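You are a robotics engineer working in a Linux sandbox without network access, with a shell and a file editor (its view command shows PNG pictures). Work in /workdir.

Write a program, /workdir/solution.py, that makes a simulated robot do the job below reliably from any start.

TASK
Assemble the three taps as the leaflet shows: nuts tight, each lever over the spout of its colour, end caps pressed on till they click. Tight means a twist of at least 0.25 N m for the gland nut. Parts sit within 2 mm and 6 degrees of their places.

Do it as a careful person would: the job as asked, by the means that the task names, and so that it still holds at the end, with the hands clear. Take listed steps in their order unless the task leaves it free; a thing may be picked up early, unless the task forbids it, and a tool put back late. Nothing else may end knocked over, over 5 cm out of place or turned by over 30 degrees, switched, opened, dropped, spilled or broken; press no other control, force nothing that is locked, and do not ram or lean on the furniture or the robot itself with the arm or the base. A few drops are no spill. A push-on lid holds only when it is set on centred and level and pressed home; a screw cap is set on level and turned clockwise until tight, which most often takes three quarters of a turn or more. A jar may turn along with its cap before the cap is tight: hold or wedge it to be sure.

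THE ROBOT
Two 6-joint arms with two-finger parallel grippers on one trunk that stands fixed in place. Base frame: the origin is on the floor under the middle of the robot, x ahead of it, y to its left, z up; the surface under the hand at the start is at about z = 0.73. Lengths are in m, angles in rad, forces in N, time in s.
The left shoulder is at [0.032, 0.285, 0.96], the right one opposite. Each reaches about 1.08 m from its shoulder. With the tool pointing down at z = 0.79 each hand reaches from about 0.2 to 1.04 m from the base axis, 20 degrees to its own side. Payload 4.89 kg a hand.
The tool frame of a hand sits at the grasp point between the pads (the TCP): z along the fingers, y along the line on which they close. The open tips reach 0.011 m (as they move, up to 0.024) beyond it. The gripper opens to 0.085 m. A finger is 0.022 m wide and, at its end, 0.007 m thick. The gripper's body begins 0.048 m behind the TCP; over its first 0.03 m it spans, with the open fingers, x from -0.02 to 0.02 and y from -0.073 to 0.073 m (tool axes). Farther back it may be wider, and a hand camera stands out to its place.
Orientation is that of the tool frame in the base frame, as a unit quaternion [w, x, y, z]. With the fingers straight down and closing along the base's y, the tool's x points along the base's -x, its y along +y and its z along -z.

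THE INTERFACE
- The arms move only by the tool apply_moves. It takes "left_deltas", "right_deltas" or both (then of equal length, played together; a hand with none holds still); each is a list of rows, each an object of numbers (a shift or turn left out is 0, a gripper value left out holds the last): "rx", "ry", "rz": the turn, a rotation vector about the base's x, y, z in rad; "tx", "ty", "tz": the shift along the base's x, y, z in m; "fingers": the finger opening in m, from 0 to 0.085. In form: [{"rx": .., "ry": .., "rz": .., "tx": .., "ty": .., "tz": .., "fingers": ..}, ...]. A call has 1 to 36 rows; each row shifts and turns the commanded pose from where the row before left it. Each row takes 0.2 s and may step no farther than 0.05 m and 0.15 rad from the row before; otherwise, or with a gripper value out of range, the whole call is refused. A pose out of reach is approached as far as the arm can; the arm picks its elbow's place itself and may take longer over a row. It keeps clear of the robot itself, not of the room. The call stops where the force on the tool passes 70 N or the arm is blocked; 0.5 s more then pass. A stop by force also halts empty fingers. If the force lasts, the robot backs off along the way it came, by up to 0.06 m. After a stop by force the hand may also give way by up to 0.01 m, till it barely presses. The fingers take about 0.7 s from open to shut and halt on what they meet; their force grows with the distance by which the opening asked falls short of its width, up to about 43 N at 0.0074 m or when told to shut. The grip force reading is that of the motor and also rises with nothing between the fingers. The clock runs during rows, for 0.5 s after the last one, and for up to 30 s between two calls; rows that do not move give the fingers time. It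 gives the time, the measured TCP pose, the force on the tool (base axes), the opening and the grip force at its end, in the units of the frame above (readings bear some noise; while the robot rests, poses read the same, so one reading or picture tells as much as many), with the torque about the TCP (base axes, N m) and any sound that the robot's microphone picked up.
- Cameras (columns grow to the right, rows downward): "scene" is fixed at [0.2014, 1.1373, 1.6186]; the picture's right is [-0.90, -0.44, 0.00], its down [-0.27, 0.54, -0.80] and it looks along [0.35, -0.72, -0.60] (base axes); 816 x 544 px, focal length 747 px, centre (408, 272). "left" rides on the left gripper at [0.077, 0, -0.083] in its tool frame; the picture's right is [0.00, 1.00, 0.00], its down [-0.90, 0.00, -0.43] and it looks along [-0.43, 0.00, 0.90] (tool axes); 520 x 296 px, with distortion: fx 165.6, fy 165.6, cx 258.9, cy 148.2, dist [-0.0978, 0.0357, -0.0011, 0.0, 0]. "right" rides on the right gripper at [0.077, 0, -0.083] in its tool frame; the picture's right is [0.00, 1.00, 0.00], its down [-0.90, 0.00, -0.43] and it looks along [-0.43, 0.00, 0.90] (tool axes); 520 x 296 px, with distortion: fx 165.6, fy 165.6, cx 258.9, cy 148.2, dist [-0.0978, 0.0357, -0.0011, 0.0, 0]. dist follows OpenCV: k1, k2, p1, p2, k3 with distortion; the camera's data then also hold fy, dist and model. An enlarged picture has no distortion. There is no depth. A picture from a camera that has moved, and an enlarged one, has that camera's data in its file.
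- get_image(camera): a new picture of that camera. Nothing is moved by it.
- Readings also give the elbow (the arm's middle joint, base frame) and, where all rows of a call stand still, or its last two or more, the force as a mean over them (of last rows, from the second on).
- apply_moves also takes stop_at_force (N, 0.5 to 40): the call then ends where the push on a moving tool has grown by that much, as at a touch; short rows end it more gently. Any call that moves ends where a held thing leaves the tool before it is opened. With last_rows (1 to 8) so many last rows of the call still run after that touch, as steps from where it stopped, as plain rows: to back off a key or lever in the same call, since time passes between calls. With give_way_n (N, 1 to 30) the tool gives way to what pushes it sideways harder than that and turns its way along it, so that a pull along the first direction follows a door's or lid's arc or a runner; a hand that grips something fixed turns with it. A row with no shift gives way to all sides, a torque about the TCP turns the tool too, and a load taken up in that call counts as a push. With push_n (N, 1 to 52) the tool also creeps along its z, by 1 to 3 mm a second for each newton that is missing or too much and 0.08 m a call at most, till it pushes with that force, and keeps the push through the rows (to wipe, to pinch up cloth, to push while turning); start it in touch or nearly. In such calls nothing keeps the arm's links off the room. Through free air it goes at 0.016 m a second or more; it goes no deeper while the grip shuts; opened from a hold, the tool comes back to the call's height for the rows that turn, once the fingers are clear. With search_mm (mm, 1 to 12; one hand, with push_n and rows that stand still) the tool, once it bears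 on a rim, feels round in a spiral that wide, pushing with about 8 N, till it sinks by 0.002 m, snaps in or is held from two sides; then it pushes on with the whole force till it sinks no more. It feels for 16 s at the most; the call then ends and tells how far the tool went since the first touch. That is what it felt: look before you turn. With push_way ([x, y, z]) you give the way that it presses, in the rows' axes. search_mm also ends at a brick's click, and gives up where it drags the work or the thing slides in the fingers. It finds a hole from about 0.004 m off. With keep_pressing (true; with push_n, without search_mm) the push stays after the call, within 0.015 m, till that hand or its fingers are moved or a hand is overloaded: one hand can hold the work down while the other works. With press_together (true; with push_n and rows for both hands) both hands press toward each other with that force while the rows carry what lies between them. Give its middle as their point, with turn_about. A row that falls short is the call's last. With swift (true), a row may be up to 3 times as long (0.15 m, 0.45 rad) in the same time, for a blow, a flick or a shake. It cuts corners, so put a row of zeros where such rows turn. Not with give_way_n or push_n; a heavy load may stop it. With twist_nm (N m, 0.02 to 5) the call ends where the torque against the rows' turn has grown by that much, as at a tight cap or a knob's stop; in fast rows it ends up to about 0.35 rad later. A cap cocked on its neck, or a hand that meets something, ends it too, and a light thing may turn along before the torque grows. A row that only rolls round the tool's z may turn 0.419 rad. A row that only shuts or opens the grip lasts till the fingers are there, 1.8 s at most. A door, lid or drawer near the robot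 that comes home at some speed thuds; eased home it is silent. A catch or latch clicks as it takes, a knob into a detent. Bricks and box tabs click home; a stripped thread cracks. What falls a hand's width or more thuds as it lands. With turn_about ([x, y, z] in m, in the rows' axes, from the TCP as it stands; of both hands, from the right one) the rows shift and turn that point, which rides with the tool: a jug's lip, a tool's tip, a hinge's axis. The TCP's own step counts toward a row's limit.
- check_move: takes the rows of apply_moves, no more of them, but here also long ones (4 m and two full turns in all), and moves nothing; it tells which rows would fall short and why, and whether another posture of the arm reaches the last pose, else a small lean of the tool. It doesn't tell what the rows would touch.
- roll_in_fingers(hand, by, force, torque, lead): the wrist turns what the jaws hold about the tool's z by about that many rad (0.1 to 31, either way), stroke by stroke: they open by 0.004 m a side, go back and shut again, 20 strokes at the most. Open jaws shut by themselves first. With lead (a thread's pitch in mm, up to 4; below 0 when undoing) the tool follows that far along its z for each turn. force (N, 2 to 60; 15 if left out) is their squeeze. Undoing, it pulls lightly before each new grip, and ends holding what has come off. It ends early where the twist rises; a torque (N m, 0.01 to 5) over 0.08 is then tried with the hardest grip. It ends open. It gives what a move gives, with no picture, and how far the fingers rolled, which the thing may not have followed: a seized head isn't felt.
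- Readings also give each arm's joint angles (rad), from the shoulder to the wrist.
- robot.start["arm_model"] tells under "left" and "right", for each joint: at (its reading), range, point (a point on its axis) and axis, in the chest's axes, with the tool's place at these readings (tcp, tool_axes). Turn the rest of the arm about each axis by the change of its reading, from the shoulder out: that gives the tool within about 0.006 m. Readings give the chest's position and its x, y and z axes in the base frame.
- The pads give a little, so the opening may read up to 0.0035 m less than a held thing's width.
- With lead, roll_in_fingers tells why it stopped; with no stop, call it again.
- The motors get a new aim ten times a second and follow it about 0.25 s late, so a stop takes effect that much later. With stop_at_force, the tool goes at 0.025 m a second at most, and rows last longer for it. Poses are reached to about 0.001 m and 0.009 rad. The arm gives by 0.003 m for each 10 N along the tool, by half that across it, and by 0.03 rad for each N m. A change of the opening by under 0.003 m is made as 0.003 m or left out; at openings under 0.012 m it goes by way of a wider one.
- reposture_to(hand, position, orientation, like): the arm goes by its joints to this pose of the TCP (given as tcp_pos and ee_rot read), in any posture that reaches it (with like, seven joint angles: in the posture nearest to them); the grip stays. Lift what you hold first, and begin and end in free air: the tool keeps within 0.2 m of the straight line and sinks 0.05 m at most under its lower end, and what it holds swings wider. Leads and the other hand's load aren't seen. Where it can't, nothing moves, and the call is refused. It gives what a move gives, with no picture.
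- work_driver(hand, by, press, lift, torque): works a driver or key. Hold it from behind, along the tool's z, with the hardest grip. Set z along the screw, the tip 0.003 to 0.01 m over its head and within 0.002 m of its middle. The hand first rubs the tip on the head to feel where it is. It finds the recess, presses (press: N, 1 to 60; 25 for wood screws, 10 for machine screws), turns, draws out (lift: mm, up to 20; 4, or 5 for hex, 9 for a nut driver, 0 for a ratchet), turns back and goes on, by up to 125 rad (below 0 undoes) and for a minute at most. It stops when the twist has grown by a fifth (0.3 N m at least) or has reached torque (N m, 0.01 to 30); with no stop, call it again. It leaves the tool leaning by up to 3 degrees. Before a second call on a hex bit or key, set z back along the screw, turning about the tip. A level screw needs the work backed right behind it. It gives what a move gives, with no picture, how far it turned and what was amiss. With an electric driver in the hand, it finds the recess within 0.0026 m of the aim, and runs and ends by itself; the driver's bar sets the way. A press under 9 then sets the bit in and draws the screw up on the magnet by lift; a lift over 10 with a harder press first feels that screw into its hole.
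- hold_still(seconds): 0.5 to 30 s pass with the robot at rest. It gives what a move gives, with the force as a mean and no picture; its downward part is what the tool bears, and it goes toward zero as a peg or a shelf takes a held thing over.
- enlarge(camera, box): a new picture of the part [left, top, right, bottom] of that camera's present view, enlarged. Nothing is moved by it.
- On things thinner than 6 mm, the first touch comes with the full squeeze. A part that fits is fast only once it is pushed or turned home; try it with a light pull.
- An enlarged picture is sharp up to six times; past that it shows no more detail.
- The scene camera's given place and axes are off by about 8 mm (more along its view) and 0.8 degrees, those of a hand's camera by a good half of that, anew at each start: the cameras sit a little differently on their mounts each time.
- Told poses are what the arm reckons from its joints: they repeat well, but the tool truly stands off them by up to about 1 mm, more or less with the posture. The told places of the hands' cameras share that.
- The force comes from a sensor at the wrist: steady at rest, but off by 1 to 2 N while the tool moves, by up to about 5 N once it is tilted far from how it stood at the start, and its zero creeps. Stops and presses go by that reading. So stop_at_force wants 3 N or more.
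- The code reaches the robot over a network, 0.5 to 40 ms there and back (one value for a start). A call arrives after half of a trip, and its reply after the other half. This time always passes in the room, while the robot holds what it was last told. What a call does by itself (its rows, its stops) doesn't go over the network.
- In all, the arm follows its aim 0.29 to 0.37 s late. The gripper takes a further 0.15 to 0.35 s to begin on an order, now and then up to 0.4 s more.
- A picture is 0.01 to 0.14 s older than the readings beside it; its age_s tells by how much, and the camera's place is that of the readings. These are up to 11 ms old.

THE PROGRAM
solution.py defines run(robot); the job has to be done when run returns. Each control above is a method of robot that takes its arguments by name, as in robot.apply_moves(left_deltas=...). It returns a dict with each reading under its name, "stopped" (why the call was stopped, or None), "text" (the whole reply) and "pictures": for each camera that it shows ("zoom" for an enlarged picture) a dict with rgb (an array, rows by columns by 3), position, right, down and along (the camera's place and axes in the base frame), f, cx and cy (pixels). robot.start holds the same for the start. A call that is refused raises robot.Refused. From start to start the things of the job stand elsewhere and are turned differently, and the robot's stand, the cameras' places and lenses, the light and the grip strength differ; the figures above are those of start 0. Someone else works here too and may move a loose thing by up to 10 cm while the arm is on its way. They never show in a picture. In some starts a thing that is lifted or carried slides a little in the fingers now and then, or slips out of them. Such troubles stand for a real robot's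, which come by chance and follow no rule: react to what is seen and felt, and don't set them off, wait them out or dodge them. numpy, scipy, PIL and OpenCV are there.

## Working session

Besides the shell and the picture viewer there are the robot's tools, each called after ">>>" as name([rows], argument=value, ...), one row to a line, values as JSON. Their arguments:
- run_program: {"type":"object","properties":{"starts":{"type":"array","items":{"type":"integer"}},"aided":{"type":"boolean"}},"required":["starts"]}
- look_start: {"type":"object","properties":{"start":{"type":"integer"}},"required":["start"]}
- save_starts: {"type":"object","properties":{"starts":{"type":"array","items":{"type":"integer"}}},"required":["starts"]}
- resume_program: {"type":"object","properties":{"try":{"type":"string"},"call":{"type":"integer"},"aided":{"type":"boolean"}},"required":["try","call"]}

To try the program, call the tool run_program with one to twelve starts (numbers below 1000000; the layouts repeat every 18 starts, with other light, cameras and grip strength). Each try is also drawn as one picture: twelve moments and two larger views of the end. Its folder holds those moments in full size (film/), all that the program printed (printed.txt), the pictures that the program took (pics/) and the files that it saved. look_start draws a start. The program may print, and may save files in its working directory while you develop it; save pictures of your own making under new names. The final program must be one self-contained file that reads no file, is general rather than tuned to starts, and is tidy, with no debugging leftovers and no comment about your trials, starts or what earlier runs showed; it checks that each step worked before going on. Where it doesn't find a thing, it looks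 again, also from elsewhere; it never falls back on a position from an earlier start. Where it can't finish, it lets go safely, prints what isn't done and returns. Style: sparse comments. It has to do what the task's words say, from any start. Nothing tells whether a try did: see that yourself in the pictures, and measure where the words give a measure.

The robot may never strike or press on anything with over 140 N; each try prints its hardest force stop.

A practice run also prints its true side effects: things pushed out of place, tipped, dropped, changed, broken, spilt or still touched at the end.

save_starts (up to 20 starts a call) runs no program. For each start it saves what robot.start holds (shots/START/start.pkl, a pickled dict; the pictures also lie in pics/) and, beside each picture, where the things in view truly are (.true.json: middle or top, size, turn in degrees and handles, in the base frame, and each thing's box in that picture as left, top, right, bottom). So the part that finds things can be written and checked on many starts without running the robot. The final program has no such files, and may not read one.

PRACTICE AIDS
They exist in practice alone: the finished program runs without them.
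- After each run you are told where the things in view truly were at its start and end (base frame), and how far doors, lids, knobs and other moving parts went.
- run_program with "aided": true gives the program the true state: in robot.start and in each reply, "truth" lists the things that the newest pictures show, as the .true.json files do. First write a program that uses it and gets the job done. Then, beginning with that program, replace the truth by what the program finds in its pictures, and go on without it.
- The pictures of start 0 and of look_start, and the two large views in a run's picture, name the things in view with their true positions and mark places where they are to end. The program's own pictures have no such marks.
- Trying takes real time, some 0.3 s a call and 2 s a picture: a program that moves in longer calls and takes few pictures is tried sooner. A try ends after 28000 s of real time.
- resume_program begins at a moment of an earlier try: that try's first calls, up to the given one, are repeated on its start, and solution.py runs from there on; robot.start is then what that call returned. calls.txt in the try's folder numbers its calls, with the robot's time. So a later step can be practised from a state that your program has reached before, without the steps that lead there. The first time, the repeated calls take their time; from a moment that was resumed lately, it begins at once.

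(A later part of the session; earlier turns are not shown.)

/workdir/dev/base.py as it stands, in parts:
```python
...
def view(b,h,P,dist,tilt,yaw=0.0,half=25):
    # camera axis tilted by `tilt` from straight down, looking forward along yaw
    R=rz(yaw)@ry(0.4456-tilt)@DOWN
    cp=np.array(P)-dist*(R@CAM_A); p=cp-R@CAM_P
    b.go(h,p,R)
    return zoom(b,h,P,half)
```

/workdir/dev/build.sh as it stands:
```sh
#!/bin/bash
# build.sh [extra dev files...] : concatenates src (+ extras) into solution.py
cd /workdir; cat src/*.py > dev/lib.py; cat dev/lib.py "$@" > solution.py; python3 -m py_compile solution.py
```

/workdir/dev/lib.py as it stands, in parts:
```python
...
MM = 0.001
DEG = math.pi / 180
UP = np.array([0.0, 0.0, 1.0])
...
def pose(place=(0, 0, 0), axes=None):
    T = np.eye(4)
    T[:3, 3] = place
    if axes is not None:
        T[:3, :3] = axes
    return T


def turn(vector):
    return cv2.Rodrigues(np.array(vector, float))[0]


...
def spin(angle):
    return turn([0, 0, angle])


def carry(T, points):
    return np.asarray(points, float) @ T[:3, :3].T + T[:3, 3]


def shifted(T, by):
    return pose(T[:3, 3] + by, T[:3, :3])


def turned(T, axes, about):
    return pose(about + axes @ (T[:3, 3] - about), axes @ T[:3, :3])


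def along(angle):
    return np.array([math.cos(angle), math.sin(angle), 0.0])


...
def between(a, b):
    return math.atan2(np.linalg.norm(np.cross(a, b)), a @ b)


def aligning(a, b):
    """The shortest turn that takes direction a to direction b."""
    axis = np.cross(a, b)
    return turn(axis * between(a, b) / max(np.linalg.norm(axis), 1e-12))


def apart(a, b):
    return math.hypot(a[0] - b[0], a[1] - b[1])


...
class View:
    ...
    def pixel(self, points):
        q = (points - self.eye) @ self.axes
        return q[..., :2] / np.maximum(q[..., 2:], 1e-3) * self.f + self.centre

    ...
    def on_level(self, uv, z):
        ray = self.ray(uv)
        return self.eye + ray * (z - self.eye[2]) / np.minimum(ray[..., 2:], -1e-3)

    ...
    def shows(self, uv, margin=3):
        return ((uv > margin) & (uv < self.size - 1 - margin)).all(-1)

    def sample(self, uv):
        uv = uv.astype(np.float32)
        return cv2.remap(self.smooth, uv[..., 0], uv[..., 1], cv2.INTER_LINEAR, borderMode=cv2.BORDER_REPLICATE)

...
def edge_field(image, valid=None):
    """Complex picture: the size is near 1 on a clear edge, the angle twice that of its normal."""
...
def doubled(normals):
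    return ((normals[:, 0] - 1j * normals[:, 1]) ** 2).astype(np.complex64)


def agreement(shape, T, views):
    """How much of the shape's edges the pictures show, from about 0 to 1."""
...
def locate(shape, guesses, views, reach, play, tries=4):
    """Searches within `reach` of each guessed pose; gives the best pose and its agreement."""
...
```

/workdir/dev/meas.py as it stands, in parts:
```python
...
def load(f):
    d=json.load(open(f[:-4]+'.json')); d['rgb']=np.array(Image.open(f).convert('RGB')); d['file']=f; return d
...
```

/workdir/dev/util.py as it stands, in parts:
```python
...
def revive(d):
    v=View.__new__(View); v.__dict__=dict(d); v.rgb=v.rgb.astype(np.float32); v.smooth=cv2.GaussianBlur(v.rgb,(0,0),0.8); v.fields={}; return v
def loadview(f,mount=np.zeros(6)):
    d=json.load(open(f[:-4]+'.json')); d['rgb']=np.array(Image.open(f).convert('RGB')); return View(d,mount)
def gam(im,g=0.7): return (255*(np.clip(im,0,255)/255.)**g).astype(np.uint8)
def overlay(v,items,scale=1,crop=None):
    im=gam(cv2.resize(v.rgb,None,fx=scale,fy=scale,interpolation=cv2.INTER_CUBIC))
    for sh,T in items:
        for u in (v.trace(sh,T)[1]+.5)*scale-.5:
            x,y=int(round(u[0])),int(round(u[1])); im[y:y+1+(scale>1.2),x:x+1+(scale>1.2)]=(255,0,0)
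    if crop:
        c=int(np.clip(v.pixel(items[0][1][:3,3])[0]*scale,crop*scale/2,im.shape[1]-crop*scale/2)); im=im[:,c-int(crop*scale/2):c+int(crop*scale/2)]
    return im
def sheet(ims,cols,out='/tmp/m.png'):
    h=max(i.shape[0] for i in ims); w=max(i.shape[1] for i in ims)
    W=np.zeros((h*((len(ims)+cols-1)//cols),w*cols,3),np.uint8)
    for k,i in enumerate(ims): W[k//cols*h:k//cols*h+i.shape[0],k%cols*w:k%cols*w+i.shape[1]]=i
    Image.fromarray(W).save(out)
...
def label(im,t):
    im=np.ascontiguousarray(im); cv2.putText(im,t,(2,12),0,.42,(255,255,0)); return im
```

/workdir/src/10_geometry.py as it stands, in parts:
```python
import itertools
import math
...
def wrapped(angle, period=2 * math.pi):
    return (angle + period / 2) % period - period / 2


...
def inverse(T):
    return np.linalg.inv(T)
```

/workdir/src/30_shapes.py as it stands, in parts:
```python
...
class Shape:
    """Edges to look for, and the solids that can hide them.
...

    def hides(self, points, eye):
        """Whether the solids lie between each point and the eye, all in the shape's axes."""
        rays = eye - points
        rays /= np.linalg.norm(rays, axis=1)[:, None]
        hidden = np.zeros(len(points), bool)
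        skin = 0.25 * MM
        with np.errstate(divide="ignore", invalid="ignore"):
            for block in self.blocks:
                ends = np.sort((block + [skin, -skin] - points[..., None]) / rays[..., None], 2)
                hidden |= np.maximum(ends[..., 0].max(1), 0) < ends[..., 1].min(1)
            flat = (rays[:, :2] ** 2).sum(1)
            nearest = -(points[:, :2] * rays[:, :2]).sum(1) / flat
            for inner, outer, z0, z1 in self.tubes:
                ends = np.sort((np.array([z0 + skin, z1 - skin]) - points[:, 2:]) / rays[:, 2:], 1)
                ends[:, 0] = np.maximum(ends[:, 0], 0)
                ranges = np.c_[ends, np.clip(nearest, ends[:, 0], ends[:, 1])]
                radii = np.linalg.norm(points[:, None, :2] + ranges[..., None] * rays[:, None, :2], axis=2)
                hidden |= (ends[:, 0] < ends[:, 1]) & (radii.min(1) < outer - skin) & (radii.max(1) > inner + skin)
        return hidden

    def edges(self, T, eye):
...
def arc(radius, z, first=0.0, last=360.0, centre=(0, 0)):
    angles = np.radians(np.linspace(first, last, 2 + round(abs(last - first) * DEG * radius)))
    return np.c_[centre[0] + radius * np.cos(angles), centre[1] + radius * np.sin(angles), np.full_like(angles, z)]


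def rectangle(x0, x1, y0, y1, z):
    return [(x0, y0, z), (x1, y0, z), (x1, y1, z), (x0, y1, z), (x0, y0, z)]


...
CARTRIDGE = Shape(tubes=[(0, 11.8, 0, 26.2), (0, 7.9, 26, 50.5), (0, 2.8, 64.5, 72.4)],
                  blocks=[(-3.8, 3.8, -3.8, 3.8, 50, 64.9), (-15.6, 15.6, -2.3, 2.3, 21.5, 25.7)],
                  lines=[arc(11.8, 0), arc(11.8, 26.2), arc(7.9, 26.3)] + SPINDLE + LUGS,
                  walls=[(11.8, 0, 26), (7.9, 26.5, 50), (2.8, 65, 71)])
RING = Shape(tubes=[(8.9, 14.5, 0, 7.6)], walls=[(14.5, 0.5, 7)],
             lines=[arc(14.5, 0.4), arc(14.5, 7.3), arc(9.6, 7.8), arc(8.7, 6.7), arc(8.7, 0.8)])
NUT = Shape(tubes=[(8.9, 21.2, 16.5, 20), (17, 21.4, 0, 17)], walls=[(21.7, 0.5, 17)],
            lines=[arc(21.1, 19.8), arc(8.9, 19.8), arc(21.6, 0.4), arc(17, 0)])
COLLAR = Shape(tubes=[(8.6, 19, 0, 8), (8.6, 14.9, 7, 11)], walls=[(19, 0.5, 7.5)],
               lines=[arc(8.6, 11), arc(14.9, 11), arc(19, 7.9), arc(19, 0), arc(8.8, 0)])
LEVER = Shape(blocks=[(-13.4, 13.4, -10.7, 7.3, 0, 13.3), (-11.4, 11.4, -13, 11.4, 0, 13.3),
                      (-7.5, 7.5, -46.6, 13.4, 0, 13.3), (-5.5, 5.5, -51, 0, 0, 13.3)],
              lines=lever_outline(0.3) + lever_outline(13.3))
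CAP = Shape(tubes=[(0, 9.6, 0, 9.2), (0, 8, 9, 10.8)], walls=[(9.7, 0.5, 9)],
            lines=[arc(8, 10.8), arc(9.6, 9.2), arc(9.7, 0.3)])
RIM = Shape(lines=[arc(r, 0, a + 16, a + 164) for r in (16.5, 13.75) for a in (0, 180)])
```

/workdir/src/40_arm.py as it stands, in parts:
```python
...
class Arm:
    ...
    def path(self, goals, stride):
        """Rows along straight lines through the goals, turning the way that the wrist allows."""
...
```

View /tmp/m.png

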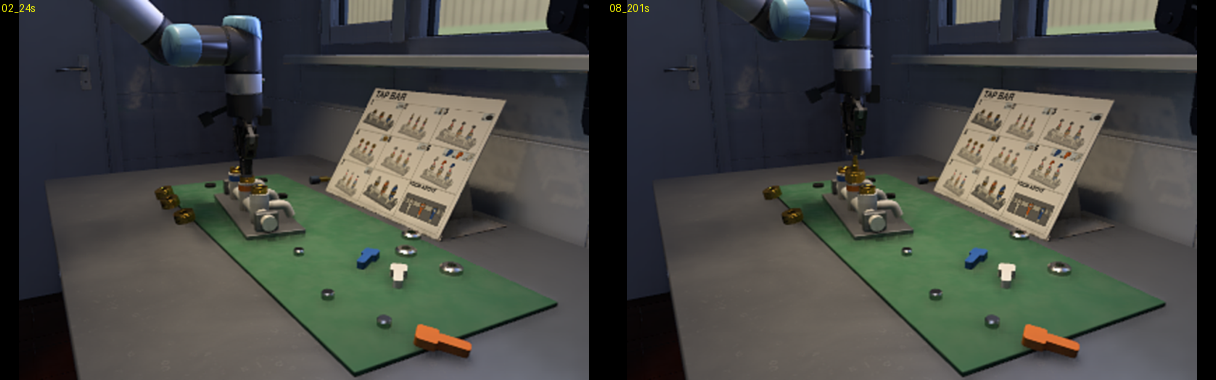

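```bash
cd /workdir && cat > src/35_parts.py <<'E'


# ---------------------------------------------------------------- finding parts in a picture

TABLE, MAT_TOP = 0.730, 0.7375
FLIP = turn([math.pi, 0, 0])
ON_SIDE = turn([0, math.pi / 2, 0])


def leanings(*angles):
    return [np.eye(3)] + [turn(angle * DEG * along(k * 45 * DEG)) for angle in angles for k in range(8)]


def headings(axes, count, span=2 * math.pi):
    return [spin(k * span / count) @ axes for k in range(count)]


class Kind:
    """A sort of part. `waist` is the stretch of its axis that the pads hold, `face` are points that show its colour."""

    def __init__(self, name, shape, width, waist, face, rests, upsets=(), keyed=False):
        self.name, self.shape, self.keyed = name, shape, keyed
        self.width, self.waist, self.face = width * MM, np.array(waist) * MM, np.array(face) * MM
        self.rests, self.upsets = list(rests), list(upsets)
        self.height = shape.points[:, 2].max()
        self.middle = (shape.points.min(0) + shape.points.max(0)) / 2
        self.size = np.linalg.norm(shape.points - self.middle, axis=1).max()


def round_kind(name, shape, width, waist, face):
    return Kind(name, shape, width, waist, face, leanings(25), [FLIP] + headings(ON_SIDE, 24))


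KINDS = [
    Kind("cartridge", CARTRIDGE, 15.8, (29, 50), [(0, 0, z) for z in range(44, 64, 3)],
         headings(np.eye(3), 6, math.pi) + headings(turn([0, 92 * DEG, 0]) @ spin(60 * DEG), 60), keyed=True),
    round_kind("ring", RING, 28.5, (0, 7.5), arc(12, 7.6)),
    round_kind("nut", NUT, 43, (1, 19), arc(15, 19.8)),
    round_kind("collar", COLLAR, 38, (0, 8), arc(11.7, 11)),
    Kind("lever", LEVER, 27, (0, 13), [(x, y, 13.3) for x in (-4, 4) for y in range(-45, 10, 5)],
         headings(np.eye(3), 72), headings(ON_SIDE, 72), keyed=True),
    round_kind("cap", CAP, 19.4, (0, 9), arc(4, 10.8)),
]
CARTRIDGES, RINGS, NUTS, COLLARS, LEVERS, CAPS = KINDS
COLOURS = ("white", "orange", "blue")


class Part:
    def __init__(self, kind, T, score, views):
        self.kind, self.T, self.score = kind, T, score
        self.tint = tint(views, carry(T, kind.face))

    @property
    def middle(self):
        return carry(self.T, self.kind.middle)

    @property
    def points(self):
        return carry(self.T, self.kind.shape.points[::3])

    @property
    def tilt(self):
        return between(self.T[:3, 2], UP)

    @property
    def colour(self):
        red, _, blue = self.tint
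        return "orange" if red - blue > 0.3 else "blue" if blue - red > 0.2 else "white"

    def looks_right(self):
        red, green, blue = self.tint
        if green - max(red, blue) > 0.06:
            return False
        brass = red - blue > 0.1 and green - blue > 0.06
        return self.kind is LEVERS or brass == (self.kind in (CARTRIDGES, NUTS))

    def overlaps(self, other):
        gaps = np.linalg.norm(self.core()[:, None] - other.core(), axis=2)
        return gaps.min() < 0.4 * (self.kind.width + other.kind.width)

    def core(self):
        ends = [[0, 0, 0.007], [0, -0.045, 0.007]] if self.kind is LEVERS else [[0, 0, 0], [0, 0, self.kind.height]]
        return carry(self.T, np.linspace(*ends, 8))


def tint(views, points):
    """The shares of red, green and blue at these points."""
    colour = np.median(np.vstack([view.sample(view.pixel(points)[None])[0] for view in views]), 0) + 2
    return colour / colour.sum()


def resting(shape, axes):
    """The pose at which the shape, turned thus, touches the level z = 0."""
    return pose([0, 0, -(shape.points @ axes[2]).min()], axes)


def stencil(shape, T):
    """The shape's edges from above, in layers: the height and the complex kernel of each."""
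    points, ways = shape.edges(T, np.array([0, 0, 0.35]))
    flat = np.linalg.norm(ways[:, :2], axis=1) > 0.7
    points, ways = points[flat], ways[flat]
    weights = doubled(ways[:, 1::-1] * [1, -1] / np.linalg.norm(ways[:, :2], axis=1)[:, None]) / len(points)
    layer = ((points[:, 2].max() - points[:, 2]) // (0.016 if np.ptp(points[:, 2]) > 0.04 else 1)).astype(int)
    half = math.ceil(np.abs(points[:, :2]).max() / MM) + 1
    layers = []
    for inside in (layer == k for k in set(layer)):
        kernel = np.zeros((2 * half + 1,) * 2, np.complex64)
        np.add.at(kernel, tuple(np.rint(points[inside, 1::-1].T / MM).astype(int) + half), weights[inside])
        layers.append((points[inside, 2].mean(), np.dstack([kernel.real, -kernel.imag])))
    return layers


class Plan:
    """A view redrawn from above, a millimetre to the pixel."""

    def __init__(self, view):
        self.view, self.fields = view, {}
        corners = view.on_level(view.size * np.array([[0, 0], [1, 0], [0, 1], [1, 1]]), MAT_TOP)[:, :2]
        corners = np.clip(corners, view.eye[:2] - 0.33, view.eye[:2] + 0.33)
        self.grid = np.dstack(np.meshgrid(*(np.arange(a, b + 0.01, MM) for a, b in zip(corners.min(0), corners.max(0)))))

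    def image(self, z):
        uv = self.view.pixel(np.dstack([self.grid, np.full(self.grid.shape[:2], z)]))
        return self.view.sample(uv), self.view.shows(uv)

    def field(self, z):
        level = round(z / 0.004)
        if level not in self.fields:
            image, valid = self.image(level * 0.004)
            field = edge_field(image, valid) * valid if valid.any() else np.zeros(valid.shape, np.complex64)
            self.fields[level] = np.dstack([field.real, field.imag])
        return self.fields[level]

    def peaks(self, shape, poses, floor, least, count):
        """The likeliest places of the shape, lying on the floor in one of these poses."""
        best, which = np.full(self.grid.shape[:2], -1, np.float32), np.zeros(self.grid.shape[:2], int)
        for index, T in enumerate(poses):
            heat = 0
            for height, kernel in stencil(shape, T):
                padded = cv2.copyMakeBorder(self.field(floor + height), *[len(kernel) // 2] * 4, cv2.BORDER_CONSTANT)
                heat = heat + cv2.matchTemplate(padded, kernel, cv2.TM_CCORR)
            which[heat > best] = index
            best = np.maximum(best, heat)
        found = []
        while len(found) < count and best.max() > least:
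            at = np.unravel_index(best.argmax(), best.shape)
            found.append(shifted(poses[which[at]], np.r_[self.grid[at], floor]))
            cv2.circle(best, (int(at[1]), int(at[0])), 16, -1, -1)
        return found


def variants(kind, T, angles):
    """The pose, and others like it that the pictures have to tell apart."""
    about = carry(T, kind.middle)
    if kind is CARTRIDGES:
        return [T @ pose(axes=axes) for axes in headings(np.eye(3), 12, math.pi)]
    if abs(T[2, 2]) < 0.5:
        return [T, turned(T, spin(math.pi), about)] if kind is not LEVERS else [T]
    level = turned(T, aligning(T[:3, 2], UP * np.sign(T[2, 2])), about)
    return [T] + [turned(level, axes, about) for axes in leanings(*angles)]


def play_of(kind, height):
    return [0.02, 0.02, height, 0.2, 0.2, 0.2 if kind.keyed else 0.001]


def spot(view, upset=False):
    """The parts that the view may show."""
    plan, parts = Plan(view), []
    for kind in KINDS:
        poses = [resting(kind.shape, axes) for axes in kind.rests + kind.upsets * upset]
        poses = [shifted(T, -carry(T, kind.middle) * [1, 1, 0]) for T in poses]
        for guess in plan.peaks(kind.shape, poses, MAT_TOP - 0.002, 0.2, 6):
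            part = Part(kind, guess, 0, [view])
            if part.looks_right():
                T, score = locate(kind.shape, variants(kind, guess, [22]), [view], 3 * MM, play_of(kind, 0.002), 2)
                parts.append(Part(kind, T, score, [view]))
    return [part for part in parts if part.score > 0.25 and part.looks_right()]
E
cat > /tmp/v.py <<'E'
import sys; sys.path.insert(0,'/workdir/dev')
from util import *
S=int(sys.argv[1])
tr=json.load(open(glob.glob(f'shots/{S}/**/*scene*true.json',recursive=True)[0]))['things']
N={'tap cartridge':'cartridge','sealing ring':'ring','gland nut':'nut','chrome collar':'collar','end cap':'cap'}
tr=[(N.get(t['name'],t['name'].split()[-1]),np.array(t['centre']),t) for t in tr]
allp=[]
for f in sorted(glob.glob(f'runs/007_start{S}/pics/*zoom*.png'))[-12:]:
    v=loadview(f); t=time.time(); ps=spot(v); 
    for p in ps: p.f=f[-12:-9]
    allp+=ps
print(time.time()-t)
for k in KINDS:
    for p in sorted([p for p in allp if p.kind is k],key=lambda p:-p.score)[:9]:
        n,c,t=min(tr,key=lambda x:apart(x[1],p.middle))
        print(k.name,p.f,'%.2f'%p.score,np.round(p.middle*1000),'%.0f'%(p.tilt/DEG),p.tint,p.colour if k is LEVERS else '','|',(n,t['tilt'],round(apart(c,p.middle)*1000)) if apart(c,p.middle)<0.03 else None)
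E
dev/build.sh; python3 /tmp/v.py 9
```

```text
5.06258749961853
cartridge 017 0.54 [776. 694. 772.] 1 [0.42 0.39 0.19]  | ('cartridge', 0, 3)
cartridge 015 0.53 [809. 321. 772.] 1 [0.53 0.42 0.05]  | ('cartridge', 0, 2)
cartridge 022 0.48 [949. 565. 743.] 91 [0.5  0.37 0.13]  | ('cartridge', 90, 3)
cartridge 019 0.46 [949. 560. 745.] 89 [0.45 0.38 0.17]  | ('cartridge', 90, 2)
cartridge 028 0.33 [ 650. -230.  747.] 93 [0.62 0.3  0.08]  | ('lever', 13, 4)
ring 012 0.90 [871.  84. 740.] 21 [0.28 0.32 0.4 ]  | ('collar', 0, 4)
ring 012 0.89 [805.  20. 740.] 22 [0.36 0.34 0.31]  | ('collar', 0, 5)
ring 030 0.87 [819. -62. 739.] 24 [0.37 0.33 0.3 ]  | ('collar', 0, 8)
ring 024 0.83 [869.  82. 739.] 21 [0.34 0.33 0.33]  | ('collar', 0, 4)
ring 017 0.79 [793. 631. 745.] 6 [0.36 0.34 0.3 ]  | ('ring', 0, 3)
ring 015 0.79 [769. 460. 740.] 2 [0.36 0.34 0.3 ]  | ('ring', 0, 3)
ring 005 0.79 [647. 642. 746.] 6 [0.35 0.34 0.3 ]  | ('ring', 0, 2)
ring 008 0.76 [649. 646. 741.] 1 [0.36 0.34 0.3 ]  | ('ring', 0, 5)
ring 015 0.76 [795. 637. 741.] 2 [0.36 0.33 0.31]  | ('ring', 0, 7)
nut 008 0.85 [511. 401. 752.] 12 [0.51 0.38 0.11]  | None
nut 005 0.77 [518. 611. 753.] 16 [0.51 0.38 0.11]  | ('nut', 16, 3)
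nut 008 0.77 [511. 523. 752.] 12 [0.51 0.38 0.1 ]  | ('nut', 13, 2)
nut 008 0.71 [679. 467. 748.] 28 [0.46 0.35 0.19]  | None
nut 008 0.65 [642. 221. 744.] 20 [0.48 0.36 0.15]  | None
nut 008 0.64 [659. 344. 747.] 21 [0.44 0.35 0.21]  | ('bar', 0, 17)
nut 005 0.56 [515. 536. 754.] 7 [0.47 0.41 0.12]  | ('nut', 13, 12)
nut 010 0.53 [642. 308. 754.] 25 [0.49 0.38 0.12]  | None
nut 008 0.49 [642. 232. 748.] 11 [0.46 0.36 0.18]  | None
collar 030 0.75 [818. -65. 742.] 4 [0.37 0.33 0.3 ]  | ('collar', 0, 5)
collar 012 0.73 [870.  85. 741.] 14 [0.28 0.32 0.4 ]  | ('collar', 0, 2)
collar 012 0.72 [804.  23. 742.] 3 [0.35 0.34 0.31]  | ('collar', 0, 3)
collar 012 0.64 [820. -73. 741.] 2 [0.35 0.33 0.32]  | ('collar', 0, 5)
collar 030 0.64 [803.  25. 751.] 31 [0.37 0.34 0.3 ]  | ('collar', 0, 2)
collar 024 0.63 [867.  84. 741.] 2 [0.34 0.33 0.33]  | ('collar', 0, 2)
collar 008 0.62 [660. 345. 750.] 37 [0.37 0.34 0.28]  | ('bar', 0, 16)
collar 015 0.56 [770. 460. 741.] 4 [0.36 0.34 0.3 ]  | ('ring', 0, 3)
collar 030 0.51 [817. -74. 750.] 23 [0.36 0.33 0.31]  | ('collar', 0, 6)
lever 012 0.86 [718.  22. 742.] 15 [0.27 0.32 0.41] white | ('lever', 0, 5)
lever 012 0.84 [720. -61. 745.] 27 [0.36 0.34 0.3 ] white | ('lever', 0, 8)
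lever 028 0.82 [ 648. -229.  744.] 6 [0.62 0.3  0.08] orange | ('lever', 13, 4)
lever 030 0.80 [716. -45. 740.] 26 [0.37 0.33 0.29] white | ('lever', 0, 12)
lever 022 0.65 [943. 562. 744.] 26 [0.39 0.35 0.26] white | ('cartridge', 90, 6)
lever 019 0.62 [943. 565. 748.] 26 [0.35 0.35 0.3 ] white | ('cartridge', 90, 7)
lever 008 0.53 [653. 412. 744.] 18 [0.36 0.34 0.3 ] white | None
lever 022 0.53 [1003.  269.  744.] 26 [0.37 0.34 0.28] white | None
lever 008 0.52 [635. 301. 742.] 21 [0.36 0.34 0.3 ] white | None
cap 028 0.82 [ 616. -153.  741.] 2 [0.34 0.34 0.32]  | None
cap 010 0.80 [634. 109. 741.] 2 [0.36 0.34 0.3 ]  | ('cap', 0, 1)
cap 028 0.77 [591. -49. 740.] 6 [0.36 0.34 0.29]  | None
cap 008 0.70 [504. 400. 741.] 15 [0.37 0.34 0.29]  | None
cap 010 0.66 [593. -60. 739.] 2 [0.36 0.33 0.31]  | None
cap 028 0.62 [703.  23. 739.] 1 [0.19 0.31 0.5 ]  | ('lever', 0, 18)
cap 010 0.59 [706.   6. 741.] 28 [0.19 0.31 0.5 ]  | ('lever', 0, 25)
cap 015 0.58 [694. 455. 745.] 3 [0.36 0.34 0.31]  | None
cap 010 0.57 [632. 221. 741.] 23 [0.33 0.34 0.34]  | None
```

```bash
cd /workdir && cat > /tmp/v.py <<'E'
import sys; sys.path.insert(0,'/workdir/dev')
from util import *
ims=[]
gx,gy=np.meshgrid(np.arange(1.15,0.40,-0.002),np.arange(0.95,-0.45,-0.002),indexing='ij')
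for S in (3,6,9,11,12,15):
    best=np.full(gx.shape,9.); im=np.zeros(gx.shape+(3,))
    for f in sorted(glob.glob(f'runs/007_start{S}/pics/*zoom*.png'))[-12:]:
        v=loadview(f); uv=v.pixel(np.dstack([gx,gy,gx*0+.735])); d=np.linalg.norm((uv-v.size/2)/v.size,axis=2); d[~v.shows(uv)]=9
        m=d<best; im[m]=v.sample(uv)[m]; best[m]=d[m]
    t=(im+2)/(im+2).sum(2,keepdims=True); g=(t[...,1]-np.maximum(t[...,0],t[...,2])>0.06).astype(np.uint8); g=cv2.morphologyEx(g,cv2.MORPH_OPEN,np.ones((5,5)))
    print(S,cv2.minAreaRect(np.c_[gx[g>0],gy[g>0]].astype(np.float32)*1000))
    ims.append(label(gam(im),str(S)))
sheet(ims,2)
E
python3 /tmp/v.py
```

```text
3 ((704.5264892578125, 195.9268798828125), (350.8662414550781, 926.4654541015625), 0.49391695857048035)
6 ((845.7232055664062, 192.09942626953125), (918.914306640625, 353.76483154296875), 88.66777801513672)
9 ((702.7869873046875, 240.42630004882812), (920.0952758789062, 355.1195373535156), 89.84259796142578)
11 ((855.6483764648438, 192.43096923828125), (906.7800903320312, 353.6951599121094), 89.32991027832031)
12 ((699.0, 166.0), (920.0, 350.0), 90.0)
15 ((707.0, 295.99993896484375), (923.9998779296875, 353.99993896484375), 90.0)
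```

View /tmp/m.png

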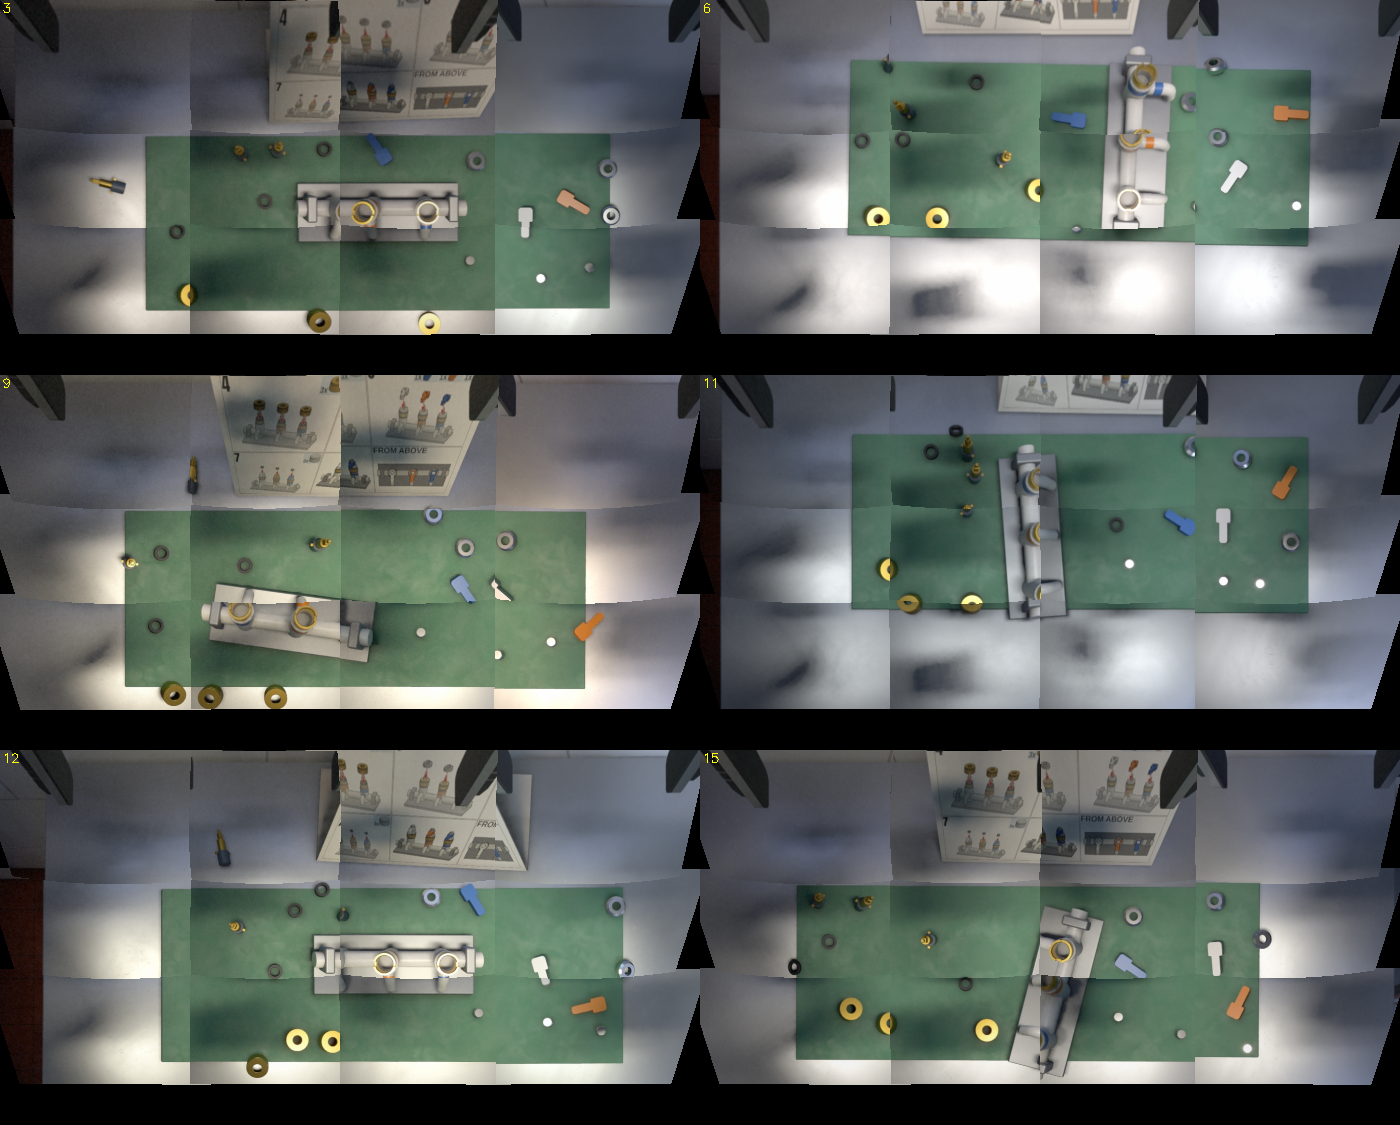

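```bash
cd /workdir && python3 - <<'E'
import re
s=open('src/30_shapes.py').read()
s=s.replace('''    def hides(self, points, eye):''','''    def under(self, other, z):
        """This shape with another one standing on it, its foot at height z."""
        both = Shape()
        both.tubes = np.r_[self.tubes, other.tubes + [0, 0, z, z]]
        both.blocks = np.r_[self.blocks, other.blocks + z * UP[:, None]]
        both.walls = np.r_[self.walls, other.walls + [0, z, z]]
        both.points, both.ways = np.r_[self.points, other.points + z * UP], np.r_[self.ways, other.ways]
        both.least = other.least
        return both

    def hides(self, points, eye):''')
s=s.replace('''RIM = Shape(lines=[arc(r, 0, a + 16, a + 164) for r in (16.5, 13.75) for a in (0, 180)])''','''# A housing's origin is in the middle of its rim, with the slots along x and the spout along -y.
HOUSING = Shape(tubes=[(13.75, 16.5, -13, 0), (12.6, 19, -60, -13)],
                lines=[arc(r, 0, a + 16, a + 164) for r in (16.5, 13.75) for a in (0, 180)])''')
open('src/30_shapes.py','w').write(s)
E
cat > src/35_parts.py <<'E'


# ---------------------------------------------------------------- the parts

TABLE, MAT_TOP, RIM_TOP = 0.730, 0.7375, 0.8253
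PITCH = 0.095
COLOURS = ("white", "orange", "blue")
FLIP = turn([math.pi, 0, 0])
ON_SIDE = turn([0, math.pi / 2, 0])


def leanings(*angles):
    return [np.eye(3)] + [turn(angle * DEG * along(k * 45 * DEG)) for angle in angles for k in range(8)]


def headings(axes, count, span=2 * math.pi):
    return [spin(k * span / count) @ axes for k in range(count)]


class Kind:
    """A sort of part, measured in mm.

    width and waist: where the pads hold it; seat: its foot's height over the rim once it is fitted;
    face: points that show its colour; rests and upsets: the usual ways it lies, and those after a fall.
    """

    def __init__(self, name, shape, width, waist, seat, face, rests=None, upsets=None):
        self.name, self.shape, self.keyed = name, shape, rests is not None
        self.width, self.waist, self.seat, self.face = width * MM, np.array(waist) * MM, seat * MM, np.array(face) * MM
        self.rests = leanings(25) if rests is None else rests
        self.upsets = [FLIP] + headings(ON_SIDE, 16) if upsets is None else upsets
        self.height = shape.points[:, 2].max()
        self.middle = (shape.points.min(0) + shape.points.max(0)) / 2
        self.size = np.linalg.norm(shape.points - self.middle, axis=1).max()


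KINDS = CARTRIDGES, RINGS, NUTS, COLLARS, LEVERS, CAPS = (
    Kind("cartridge", CARTRIDGE, 15.8, (28.5, 50), -27.3, [(0, 0, z) for z in range(44, 64, 3)],
         headings(np.eye(3), 4, math.pi) + headings(turn([0, 92 * DEG, 0]) @ spin(60 * DEG), 48), []),
    Kind("sealing ring", RING, 28.5, (0, 7.5), -1.2, arc(12, 7.6), upsets=headings(ON_SIDE, 8, math.pi)),
    Kind("gland nut", NUT, 43, (1, 19), -7, arc(15, 19.8)),
    Kind("collar", COLLAR, 38, (0, 8), 12.5, arc(11.7, 11)),
    Kind("lever", LEVER, 27, (0, 13), 24.7, [(x, y, 13.3) for x in (-4, 4) for y in range(-45, 10, 5)],
         headings(np.eye(3), 48), headings(ON_SIDE, 48)),
    Kind("end cap", CAP, 19.4, (0, 9), 38.5, arc(4, 10.8)))
STACKS = list(itertools.accumulate(KINDS, lambda stack, kind: stack.under(kind.shape, kind.seat), initial=HOUSING))


class Part:
    """A loose part as the views show it."""

    def __init__(self, kind, T, views):
        self.kind, self.T = kind, T
        self.score = agreement(kind.shape, T, views)
        face = colours(views, carry(T, kind.face))
        around = colours(views, self.middle + arc(kind.size / MM + 6, 0) * MM)
        self.tint = tint(np.median(face, 0))
        self.shade = np.median(face.max(1)) / np.median(around.max(1))
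        self.mottle = np.percentile(np.abs(tint(face) - self.tint).sum(1), 80)

    @property
    def middle(self):
        return carry(self.T, self.kind.middle)

    @property
    def tilt(self):
        return between(self.T[:3, 2], UP)

    @property
    def colour(self):
        red, _, blue = self.tint
        return "orange" if red - blue > 0.2 else "blue" if blue - red > 0.1 else "white"

    def looks_right(self):
        red, green, blue = self.tint
        if green - max(red, blue) > 0.06:
            return False
        if self.kind is LEVERS:
            return self.mottle < 0.15
        brass = red - blue > 0.1 and green - blue > 0.06
        return brass == (self.kind in (CARTRIDGES, NUTS)) and (self.kind is not RINGS or self.shade < 0.8)

    def core(self):
        ends = [[0, 0, 0.007], [0, -0.045, 0.007]] if self.kind is LEVERS else [[0, 0, 0], [0, 0, self.kind.height]]
        return carry(self.T, np.linspace(*ends, 8))

    def overlaps(self, other):
        gaps = np.linalg.norm(self.core()[:, None, :2] - other.core()[:, :2], axis=2)
        return gaps.min() < 0.35 * (self.kind.width + other.kind.width)


def colours(views, points):
    return np.vstack([view.sample(view.pixel(points)[None])[0] for view in views]) + 2


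def tint(colour):
    """The shares of red, green and blue."""
    return colour / colour.sum(-1, keepdims=True)


# ---------------------------------------------------------------- searching from above

STEP = 1.4 * MM


def stencil(shape, T):
    """The shape's edges from above, in layers: the height and the kernel of each."""
    points, ways = shape.edges(T, 0.35 * UP)
    flat = np.linalg.norm(ways[:, :2], axis=1) > 0.7
    points, ways = points[flat], ways[flat]
    weights = doubled(ways[:, 1::-1] * [1, -1] / np.linalg.norm(ways[:, :2], axis=1)[:, None]) / len(points)
    layer = (points[:, 2].max() - points[:, 2]) // (0.016 if np.ptp(points[:, 2]) > 0.04 else 1)
    half = math.ceil(np.abs(points[:, :2]).max() / STEP) + 1
    layers = []
    for inside in (layer == k for k in set(layer)):
        kernel = np.zeros((2 * half + 1,) * 2, np.complex64)
        np.add.at(kernel, tuple(np.rint(points[inside, 1::-1].T / STEP).astype(int) + half), weights[inside])
        layers.append((points[inside, 2].mean(), np.dstack([kernel.real, -kernel.imag])))
    return T, layers


@functools.cache
def stencils(kind, upset):
    poses = [pose(-axes @ kind.middle * [1, 1, 0] - (kind.shape.points @ axes[2]).min() * UP, axes)
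             for axes in kind.rests + kind.upsets * upset]
    return [stencil(kind.shape, T) for T in poses]


class Plan:
    """A view redrawn as if from straight above."""

    def __init__(self, view, span=0.33):
        self.view, self.fields = view, {}
        corners = view.on_level(view.size * np.array([[0, 0], [1, 0], [0, 1], [1, 1]]), MAT_TOP)[:, :2]
        middle = view.on_level(view.size / 2, MAT_TOP)[:2]
        corners = np.clip(corners, middle - span, middle + span)
        self.grid = np.dstack(np.meshgrid(*(np.arange(a, b, STEP) for a, b in zip(corners.min(0), corners.max(0)))))

    def image(self, z):
        uv = self.view.pixel(np.dstack([self.grid, np.full(self.grid.shape[:2], z)]))
        return self.view.sample(uv), self.view.shows(uv)

    def field(self, z):
        level = round(z / 0.004)
        if level not in self.fields:
            image, valid = self.image(level * 0.004)
            field = edge_field(image, valid) * valid
            self.fields[level] = np.dstack([field.real, field.imag])
        return self.fields[level]

    def green(self):
        """The points that the mat covers."""
        image, valid = self.image(MAT_TOP)
        red, green, blue = tint(cv2.blur(image, (3, 3)) + 4).transpose(2, 0, 1)
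        mask = (valid & (green - np.maximum(red, blue) > 0.045)).astype(np.uint8)
        return self.grid[cv2.morphologyEx(mask, cv2.MORPH_OPEN, np.ones((13, 13))) > 0]

    def peaks(self, patterns, floor, count):
        """The likeliest poses of a shape that lies on the floor as one of the stencils shows it."""
        best, which = np.full(self.grid.shape[:2], -1, np.float32), np.zeros(self.grid.shape[:2], int)
        for index, (_, layers) in enumerate(patterns):
            heat = 0
            for height, kernel in layers:
                padded = cv2.copyMakeBorder(self.field(floor + height), *[len(kernel) // 2] * 4, cv2.BORDER_CONSTANT)
                heat = heat + cv2.matchTemplate(padded, kernel, cv2.TM_CCORR)
            which[heat > best] = index
            best = np.maximum(best, heat)
        found = []
        while len(found) < count and best.max() > 0.17:
            at = np.unravel_index(best.argmax(), best.shape)
            found.append(shifted(patterns[which[at]][0], np.r_[self.grid[at], floor]))
            cv2.circle(best, (int(at[1]), int(at[0])), round(0.016 / STEP), -1, -1)
        return found


class Mat:
    """The mat's rectangle; its x axis runs across it, away from the robot."""

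    def __init__(self, points):
        centre, _, angle = cv2.minAreaRect(points.astype(np.float32))
        self.T = pose([*centre, MAT_TOP], spin(wrapped(angle * DEG, math.pi / 2)))
        self.half = np.abs((points - centre) @ self.T[:2, :2]).max(0)

    def local(self, points):
        return (points[..., :2] - self.T[:2, 3]) @ self.T[:2, :2]

    def beyond(self, points):
        """How far the points lie outside the mat."""
        return (np.abs(self.local(points)) - self.half).max(-1)

    def floor(self, points):
        return np.where(self.beyond(points) < 0.002, MAT_TOP, TABLE)

    def rests(self, kind, T):
        """The poses like T in which a part can lie there: level, or sloping off an edge."""
        middle = carry(T, kind.middle)
        if abs(T[2, 2]) > 0.5:
            T = turned(T, aligning(T[:3, 2], UP * np.sign(T[2, 2])), middle)
        low = carry(T, kind.shape.points)[:, 2].min()
        poses = [shifted(T, (self.floor(middle) - low) * UP)]
        local = self.local(middle)
        for axis in (0, 1):
            if -0.008 < abs(local[axis]) - self.half[axis] < kind.size + 0.004 and not (kind is CARTRIDGES and T[2, 2] > 0.5):
                hinge = np.cross(UP, self.T[:3, axis] * np.sign(local[axis]))
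                for slope in (9, 16, 23, 30):
                    sloping = turned(T, turn(hinge * slope * DEG), middle)
                    poses.append(shifted(sloping, (TABLE - carry(sloping, kind.shape.points)[:, 2].min()) * UP))
        return poses


def turnings(kind, T):
    """The pose, and those that look much like it from above."""
    if kind is CARTRIDGES:
        return [T @ pose(axes=axes) for axes in headings(np.eye(3), 12, math.pi)]
    if abs(T[2, 2]) < 0.5 and kind is not LEVERS:
        return [T, turned(T, spin(math.pi), carry(T, kind.middle))]
    return [T]


def spot(view, mat, vacant, upset=False):
    """The parts that the view may show, at places that `vacant` allows."""
    plan, parts = Plan(view), []
    for kind in KINDS:
        for peak in plan.peaks(stencils(kind, upset), MAT_TOP - 0.002, 7):
            if vacant(carry(peak, kind.middle)) and Part(kind, peak, [view]).looks_right():
                guesses = [rest for T in turnings(kind, peak) for rest in mat.rests(kind, T)]
                play = [0.01, 0.01, 0.002, 0.02, 0.02, 0.1] if peak[2, 2] > 0.5 else [0.004] * 3 + [0.05] * 3
                parts.append(Part(kind, locate(kind.shape, guesses, [view], 5 * MM, play, 2)[0], [view]))
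    return [part for part in parts if part.score > 0.3 and part.looks_right()]
E
sed -i 's/^import itertools/import functools\nimport itertools/' src/10_geometry.py
cat > /tmp/v.py <<'E'
import sys; sys.path.insert(0,'/workdir/dev')
from util import *
import cProfile
for S in map(int,sys.argv[1:]):
    tr=json.load(open(glob.glob(f'shots/{S}/**/*scene*true.json',recursive=True)[0]))['things']
    bar=pose(tr[0]['centre'],spin(tr[0]['yaw']*DEG))
    vac=lambda p:(np.abs(carry(inverse(bar),p)[:2])>[.165,.06]).any()
    tr=[(t['name'],np.array(t['centre']),t) for t in tr]
    vs=[loadview(f) for f in sorted(glob.glob(f'runs/007_start{S}/pics/*zoom*.png'))[-12:]]
    mat=Mat(np.vstack([Plan(v).green() for v in vs]))
    sc=loadview(glob.glob(f'shots/{S}/**/000_scene.png',recursive=True)[0])
    t=time.time(); allp=[]
    for i,v in enumerate(vs):
        for p in spot(v,mat,vac): p.f=i; allp.append(p)
    print('=====',S,mat.T[:2,3]*1000,mat.half*2000,time.time()-t)
    for k in KINDS:
        out=[]
        for p in sorted([p for p in allp if p.kind is k],key=lambda p:-p.score)[:10]:
            n,c,t=min(tr,key=lambda x:apart(x[1],p.middle))
            near=apart(c,p.middle)<0.03
            ok=near and k.name.split()[-1] in n and apart(c,p.middle)<0.012
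            out.append(('+' if ok else '-'+n.split()[-1][:3] if near else '?(%.0f,%.0f)'%tuple(p.middle[:2]*1000))+'%.2f'%p.score+(' s%.2f'%p.shade if k in(RINGS,COLLARS) else ' %s%.2f m%.2f'%(n[0] if ok else '',p.tint[0]-p.tint[2],p.mottle) if k is LEVERS else '')+(' t%.0f/%.0f'%(p.tilt/DEG,t['tilt']) if ok and t['tilt'] else ''))
        print(k.name,' | '.join(out))
E
dev/build.sh; python3 /tmp/v.py 9 3 6 11 12 15
```

```text
===== 9 [703.   240.18] [354.81 920.04] 20.135690927505493
cartridge +0.55 | +0.53 | +0.48 t91/90 | +0.46 t90/90 | -lev0.34
sealing ring +0.81 s0.63 | +0.80 s0.61 | +0.78 s0.56 | +0.76 s0.46 | +0.51 s0.25 | -car0.44 s0.63
gland nut ?(509,401)0.85 | +0.78 t16/16 | +0.76 t15/13 | -nut0.34 | -lev0.30
collar +0.76 s1.43 | +0.72 s1.93 | +0.72 s1.55 | +0.64 s0.75 | +0.61 s1.02 | +0.58 s0.89 | -rin0.56 s0.63 | -rin0.52 s0.57 | -rin0.49 s0.52 | -rin0.46 s0.43
lever +0.83 o0.54 m0.01 t0/13 | +0.81 b-0.15 m0.03 | +0.72 w0.06 m0.00 | +0.66 w0.08 m0.00 | ?(1112,219)0.43 0.04 m0.01 | ?(1004,266)0.41 0.09 m0.01 | ?(736,712)0.40 0.06 m0.01 | ?(739,-231)0.40 0.04 m0.02 | ?(936,289)0.39 0.09 m0.01 | ?(1119,-21)0.39 0.03 m0.01
end cap ?(616,-153)0.82 | +0.80 | ?(591,-50)0.72 | ?(593,-59)0.66 | -lev0.65 | -lev0.62 | ?(504,399)0.60 | -lev0.49 | -nut0.49 | -lev0.48
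===== 3 [705.13 194.87] [352.28 928.91] 17.378516912460327
cartridge +0.53 t93/90 | +0.46 | +0.40 | -lev0.39 | -car0.32
sealing ring +0.78 s0.61 | +0.73 s0.51 | +0.73 s0.44 | +0.72 s0.50 | +0.70 s0.61 | +0.68 s0.47 | +0.51 s0.26
gland nut +0.86 | ?(562,577)0.84 | +0.81 t10/12 | ?(561,576)0.77 | ?(563,586)0.38 | +0.36 t16/12
collar +0.75 s1.28 | +0.74 s1.47 | +0.71 s0.86 | +0.66 s1.10 | -rin0.51 s0.47 | -rin0.49 s0.37 | -rin0.48 s0.61 | -rin0.48 s0.58 | -rin0.46 s0.34 | +0.44 s0.85
lever +0.89 o0.22 m0.01 | +0.78 b-0.36 m0.01 | +0.75 b-0.35 m0.06 | +0.66 w0.01 m0.00 | +0.65 w0.05 m0.00 | +0.63 w0.00 m0.00 | -col0.51 -0.01 m0.07 | -col0.42 -0.00 m0.02 | ?(1112,-441)0.41 -0.15 m0.01 | ?(1068,502)0.40 0.01 m0.02
end cap ?(594,-133)0.78 | +0.76 | +0.72 | ?(614,-227)0.69 | -nut0.68 | -col0.58 | ?(1107,267)0.48 | ?(941,148)0.46 | ?(1101,222)0.46 | -lev0.45
===== 6 [844.04 192.66] [354.19 919.04] 17.255341053009033
cartridge +0.54 | -car0.49 | +0.45 | -car0.37 | -lev0.32
sealing ring +0.80 s0.54 | +0.80 s0.54 | +0.78 s0.51 | +0.77 s0.49 | +0.77 s0.47 | +0.75 s0.51 | +0.72 s0.49 | +0.71 s0.46 | -col0.55 s0.65 | -col0.47 s0.71
gland nut ?(717,604)0.88 | +0.86 | +0.85 | +0.85 | ?(718,603)0.83 | +0.46 | ?(709,593)0.44 | ?(724,611)0.38 | -nut0.38 | ?(706,607)0.32
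collar +0.76 s1.20 | +0.75 s1.22 | +0.72 s0.81 | +0.66 s0.81 | -rin0.63 s0.49 | -rin0.63 s0.49 | +0.62 s0.62 t23/23 | -rin0.60 s0.46 | +0.60 s0.69 | -rin0.60 s0.49
lever +0.85 b-0.37 m0.01 | +0.81 o0.38 m0.01 | +0.80 b-0.35 m0.02 | +0.76 w-0.00 m0.00 | ?(1092,285)0.53 0.04 m0.00 | ?(1093,118)0.48 0.04 m0.00 | ?(1124,227)0.47 -0.00 m0.01 | ?(557,759)0.46 -0.06 m0.03 | ?(1099,852)0.45 -0.01 m0.01 | ?(658,206)0.43 0.00 m0.00
end cap -nut0.85 | ?(741,-241)0.80 | ?(739,-39)0.77 | +0.75 | +0.73 | ?(733,-34)0.72 | -col0.64 | +0.57 | +0.56 | -lev0.52
===== 11 [853.35 191.35] [355.04 908.45] 16.718168020248413
cartridge +0.54 | +0.49 | +0.47 | -lev0.40
sealing ring +0.80 s0.52 | +0.77 s0.44 | +0.59 s0.32 t30/28 | -col0.53 s0.73 | +0.51 s0.63 | ?(564,745)0.30 s0.72
gland nut ?(694,526)0.85 | +0.85 | ?(692,526)0.84 | +0.84 | +0.82 | ?(693,529)0.80 | +0.78 | ?(700,540)0.46 | ?(686,541)0.43 | +0.40
collar +0.70 s1.38 | +0.69 s1.68 | +0.68 s0.67 | +0.68 s0.67 | +0.64 s1.10 | -rin0.59 s0.49 | -rin0.50 s0.35 | -rin0.47 s0.39 | +0.39 s1.02 | -lev0.38 s1.73
lever +0.85 b-0.38 m0.01 | +0.84 b-0.38 m0.02 | +0.82 b-0.37 m0.01 | +0.81 o0.44 m0.02 | +0.72 w-0.02 m0.00 | +0.67 w-0.01 m0.00 | ?(1087,178)0.49 -0.01 m0.00 | ?(1073,29)0.47 -0.00 m0.00 | ?(551,760)0.44 -0.12 m0.04 | ?(1078,278)0.43 0.00 m0.00
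end cap +0.89 | ?(735,-170)0.81 | -col0.79 | -nut0.77 | ?(741,-100)0.66 | -rin0.62 | ?(832,222)0.56 | ?(932,229)0.49 | -lev0.48 | ?(998,296)0.47
===== 12 [699.57 167.24] [349.04 922.9 ] 16.892043113708496
cartridge +0.58 | +0.53 | +0.51 t94/90 | -nut0.43
sealing ring +0.85 s0.63 | +0.82 s0.53 | +0.77 s0.46 | +0.77 s0.51 | +0.77 s0.44 | +0.76 s0.42 | +0.54 s0.46 | ?(1011,181)0.31 s0.79 | -car0.31 s0.53
gland nut +0.86 | +0.83 | +0.83 | ?(522,435)0.78 | +0.36
collar +0.75 s1.95 | +0.72 s1.36 | +0.69 s1.30 | +0.66 s1.05 t23/23 | -rin0.59 s0.51 | -rin0.57 s0.43 | -rin0.57 s0.50 | -rin0.57 s0.60 | -rin0.52 s0.39 | -rin0.51 s0.40
lever +0.85 o0.39 m0.03 | +0.83 b-0.35 m0.01 | +0.81 w0.00 m0.00 | +0.80 b-0.31 m0.02 | +0.67 w0.02 m0.00 | ?(1062,495)0.45 0.01 m0.01 | ?(1088,-32)0.44 -0.04 m0.00 | ?(1047,18)0.43 0.01 m0.01 | ?(1128,881)0.41 -0.02 m0.02 | ?(766,-305)0.41 0.00 m0.00
end cap ?(606,-146)0.81 | +0.75 | ?(589,-250)0.72 | +0.63 | ?(516,436)0.60 | ?(984,128)0.51 | -col0.48 | -lev0.47 | ?(727,-3)0.46 | ?(1117,96)0.45
===== 15 [708.62 295.02] [356.24 924.41] 16.424186944961548
cartridge +0.58 | +0.49 | -lev0.37
sealing ring +0.84 s0.63 | +0.84 s0.58 | +0.76 s0.47 | +0.54 s0.10 t16/32 | -col0.52 s0.66 | -col0.47 s0.36 | -rin0.38 s0.59 | -car0.36 s0.69
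gland nut ?(590,380)0.93 | +0.87 | +0.86 | +0.85 | +0.84 | +0.43 | +0.42 | +0.37
collar +0.77 s1.60 | +0.72 s1.30 | +0.69 s0.62 | +0.61 s0.26 t16/20 | -rin0.56 s0.61 | -rin0.55 s0.57 | -rin0.49 s0.21 | -rin0.46 s0.43 | -col0.42 s0.80 | -rin0.37 s0.10
lever +0.87 b-0.10 m0.02 | +0.81 o0.36 m0.03 | +0.76 w0.03 m0.00 | -rin0.51 0.03 m0.01 | ?(934,286)0.48 0.05 m0.00 | -rin0.46 0.03 m0.04 | ?(773,768)0.44 0.02 m0.01 | ?(1093,235)0.44 0.01 m0.01 | ?(1065,859)0.43 -0.00 m0.01 | -col0.43 0.01 m0.04
end cap +0.84 | ?(555,-146)0.81 | ?(582,-7)0.75 | ?(592,-13)0.72 | -lev0.58 | ?(1087,127)0.54 | ?(503,240)0.54 | -lev0.53 | ?(691,300)0.52 | ?(1079,413)0.52
```

```bash
cd /workdir && cat > /tmp/v.py <<'E'
import sys; sys.path.insert(0,'/workdir/dev')
from util import *
M=pickle.load(open('runs/008_start9/meas.pkl','rb'))
print(type(M), M.keys() if isinstance(M,dict) else len(M))
vs=M['bar']; 
print(type(vs),len(vs),type(vs[0]))
rim=pose([.6419,.36315,.8252],spin(82.2*DEG))
vs=[v for v in (vs if isinstance(vs[0],dict) else vs[-1])]
ims=[]
bl=Shape(lines=[rectangle(-165,165,-76,44,-79),rectangle(-170,170,-24,24,-18)]+[rectangle(x-11,x+11,-68,0,-22) for x in(-95,0,95)]+[[(x,-24,-33),(x,-36,-33)] for x in (-95,0,95)])
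for d in vs[:6]:
    v=revive(d); v.hiders=[]; ims.append(overlay(v,[(bl,rim)],1.5))
sheet(ims,2)
E
python3 /tmp/v.py
```

```text
<class 'dict'> dict_keys(['mount', 'rim', 'cart', 'ring', 'nut', 'cap', 'lever', 'collar', 'bar'])
<class 'list'> 2 <class 'dict'>
```

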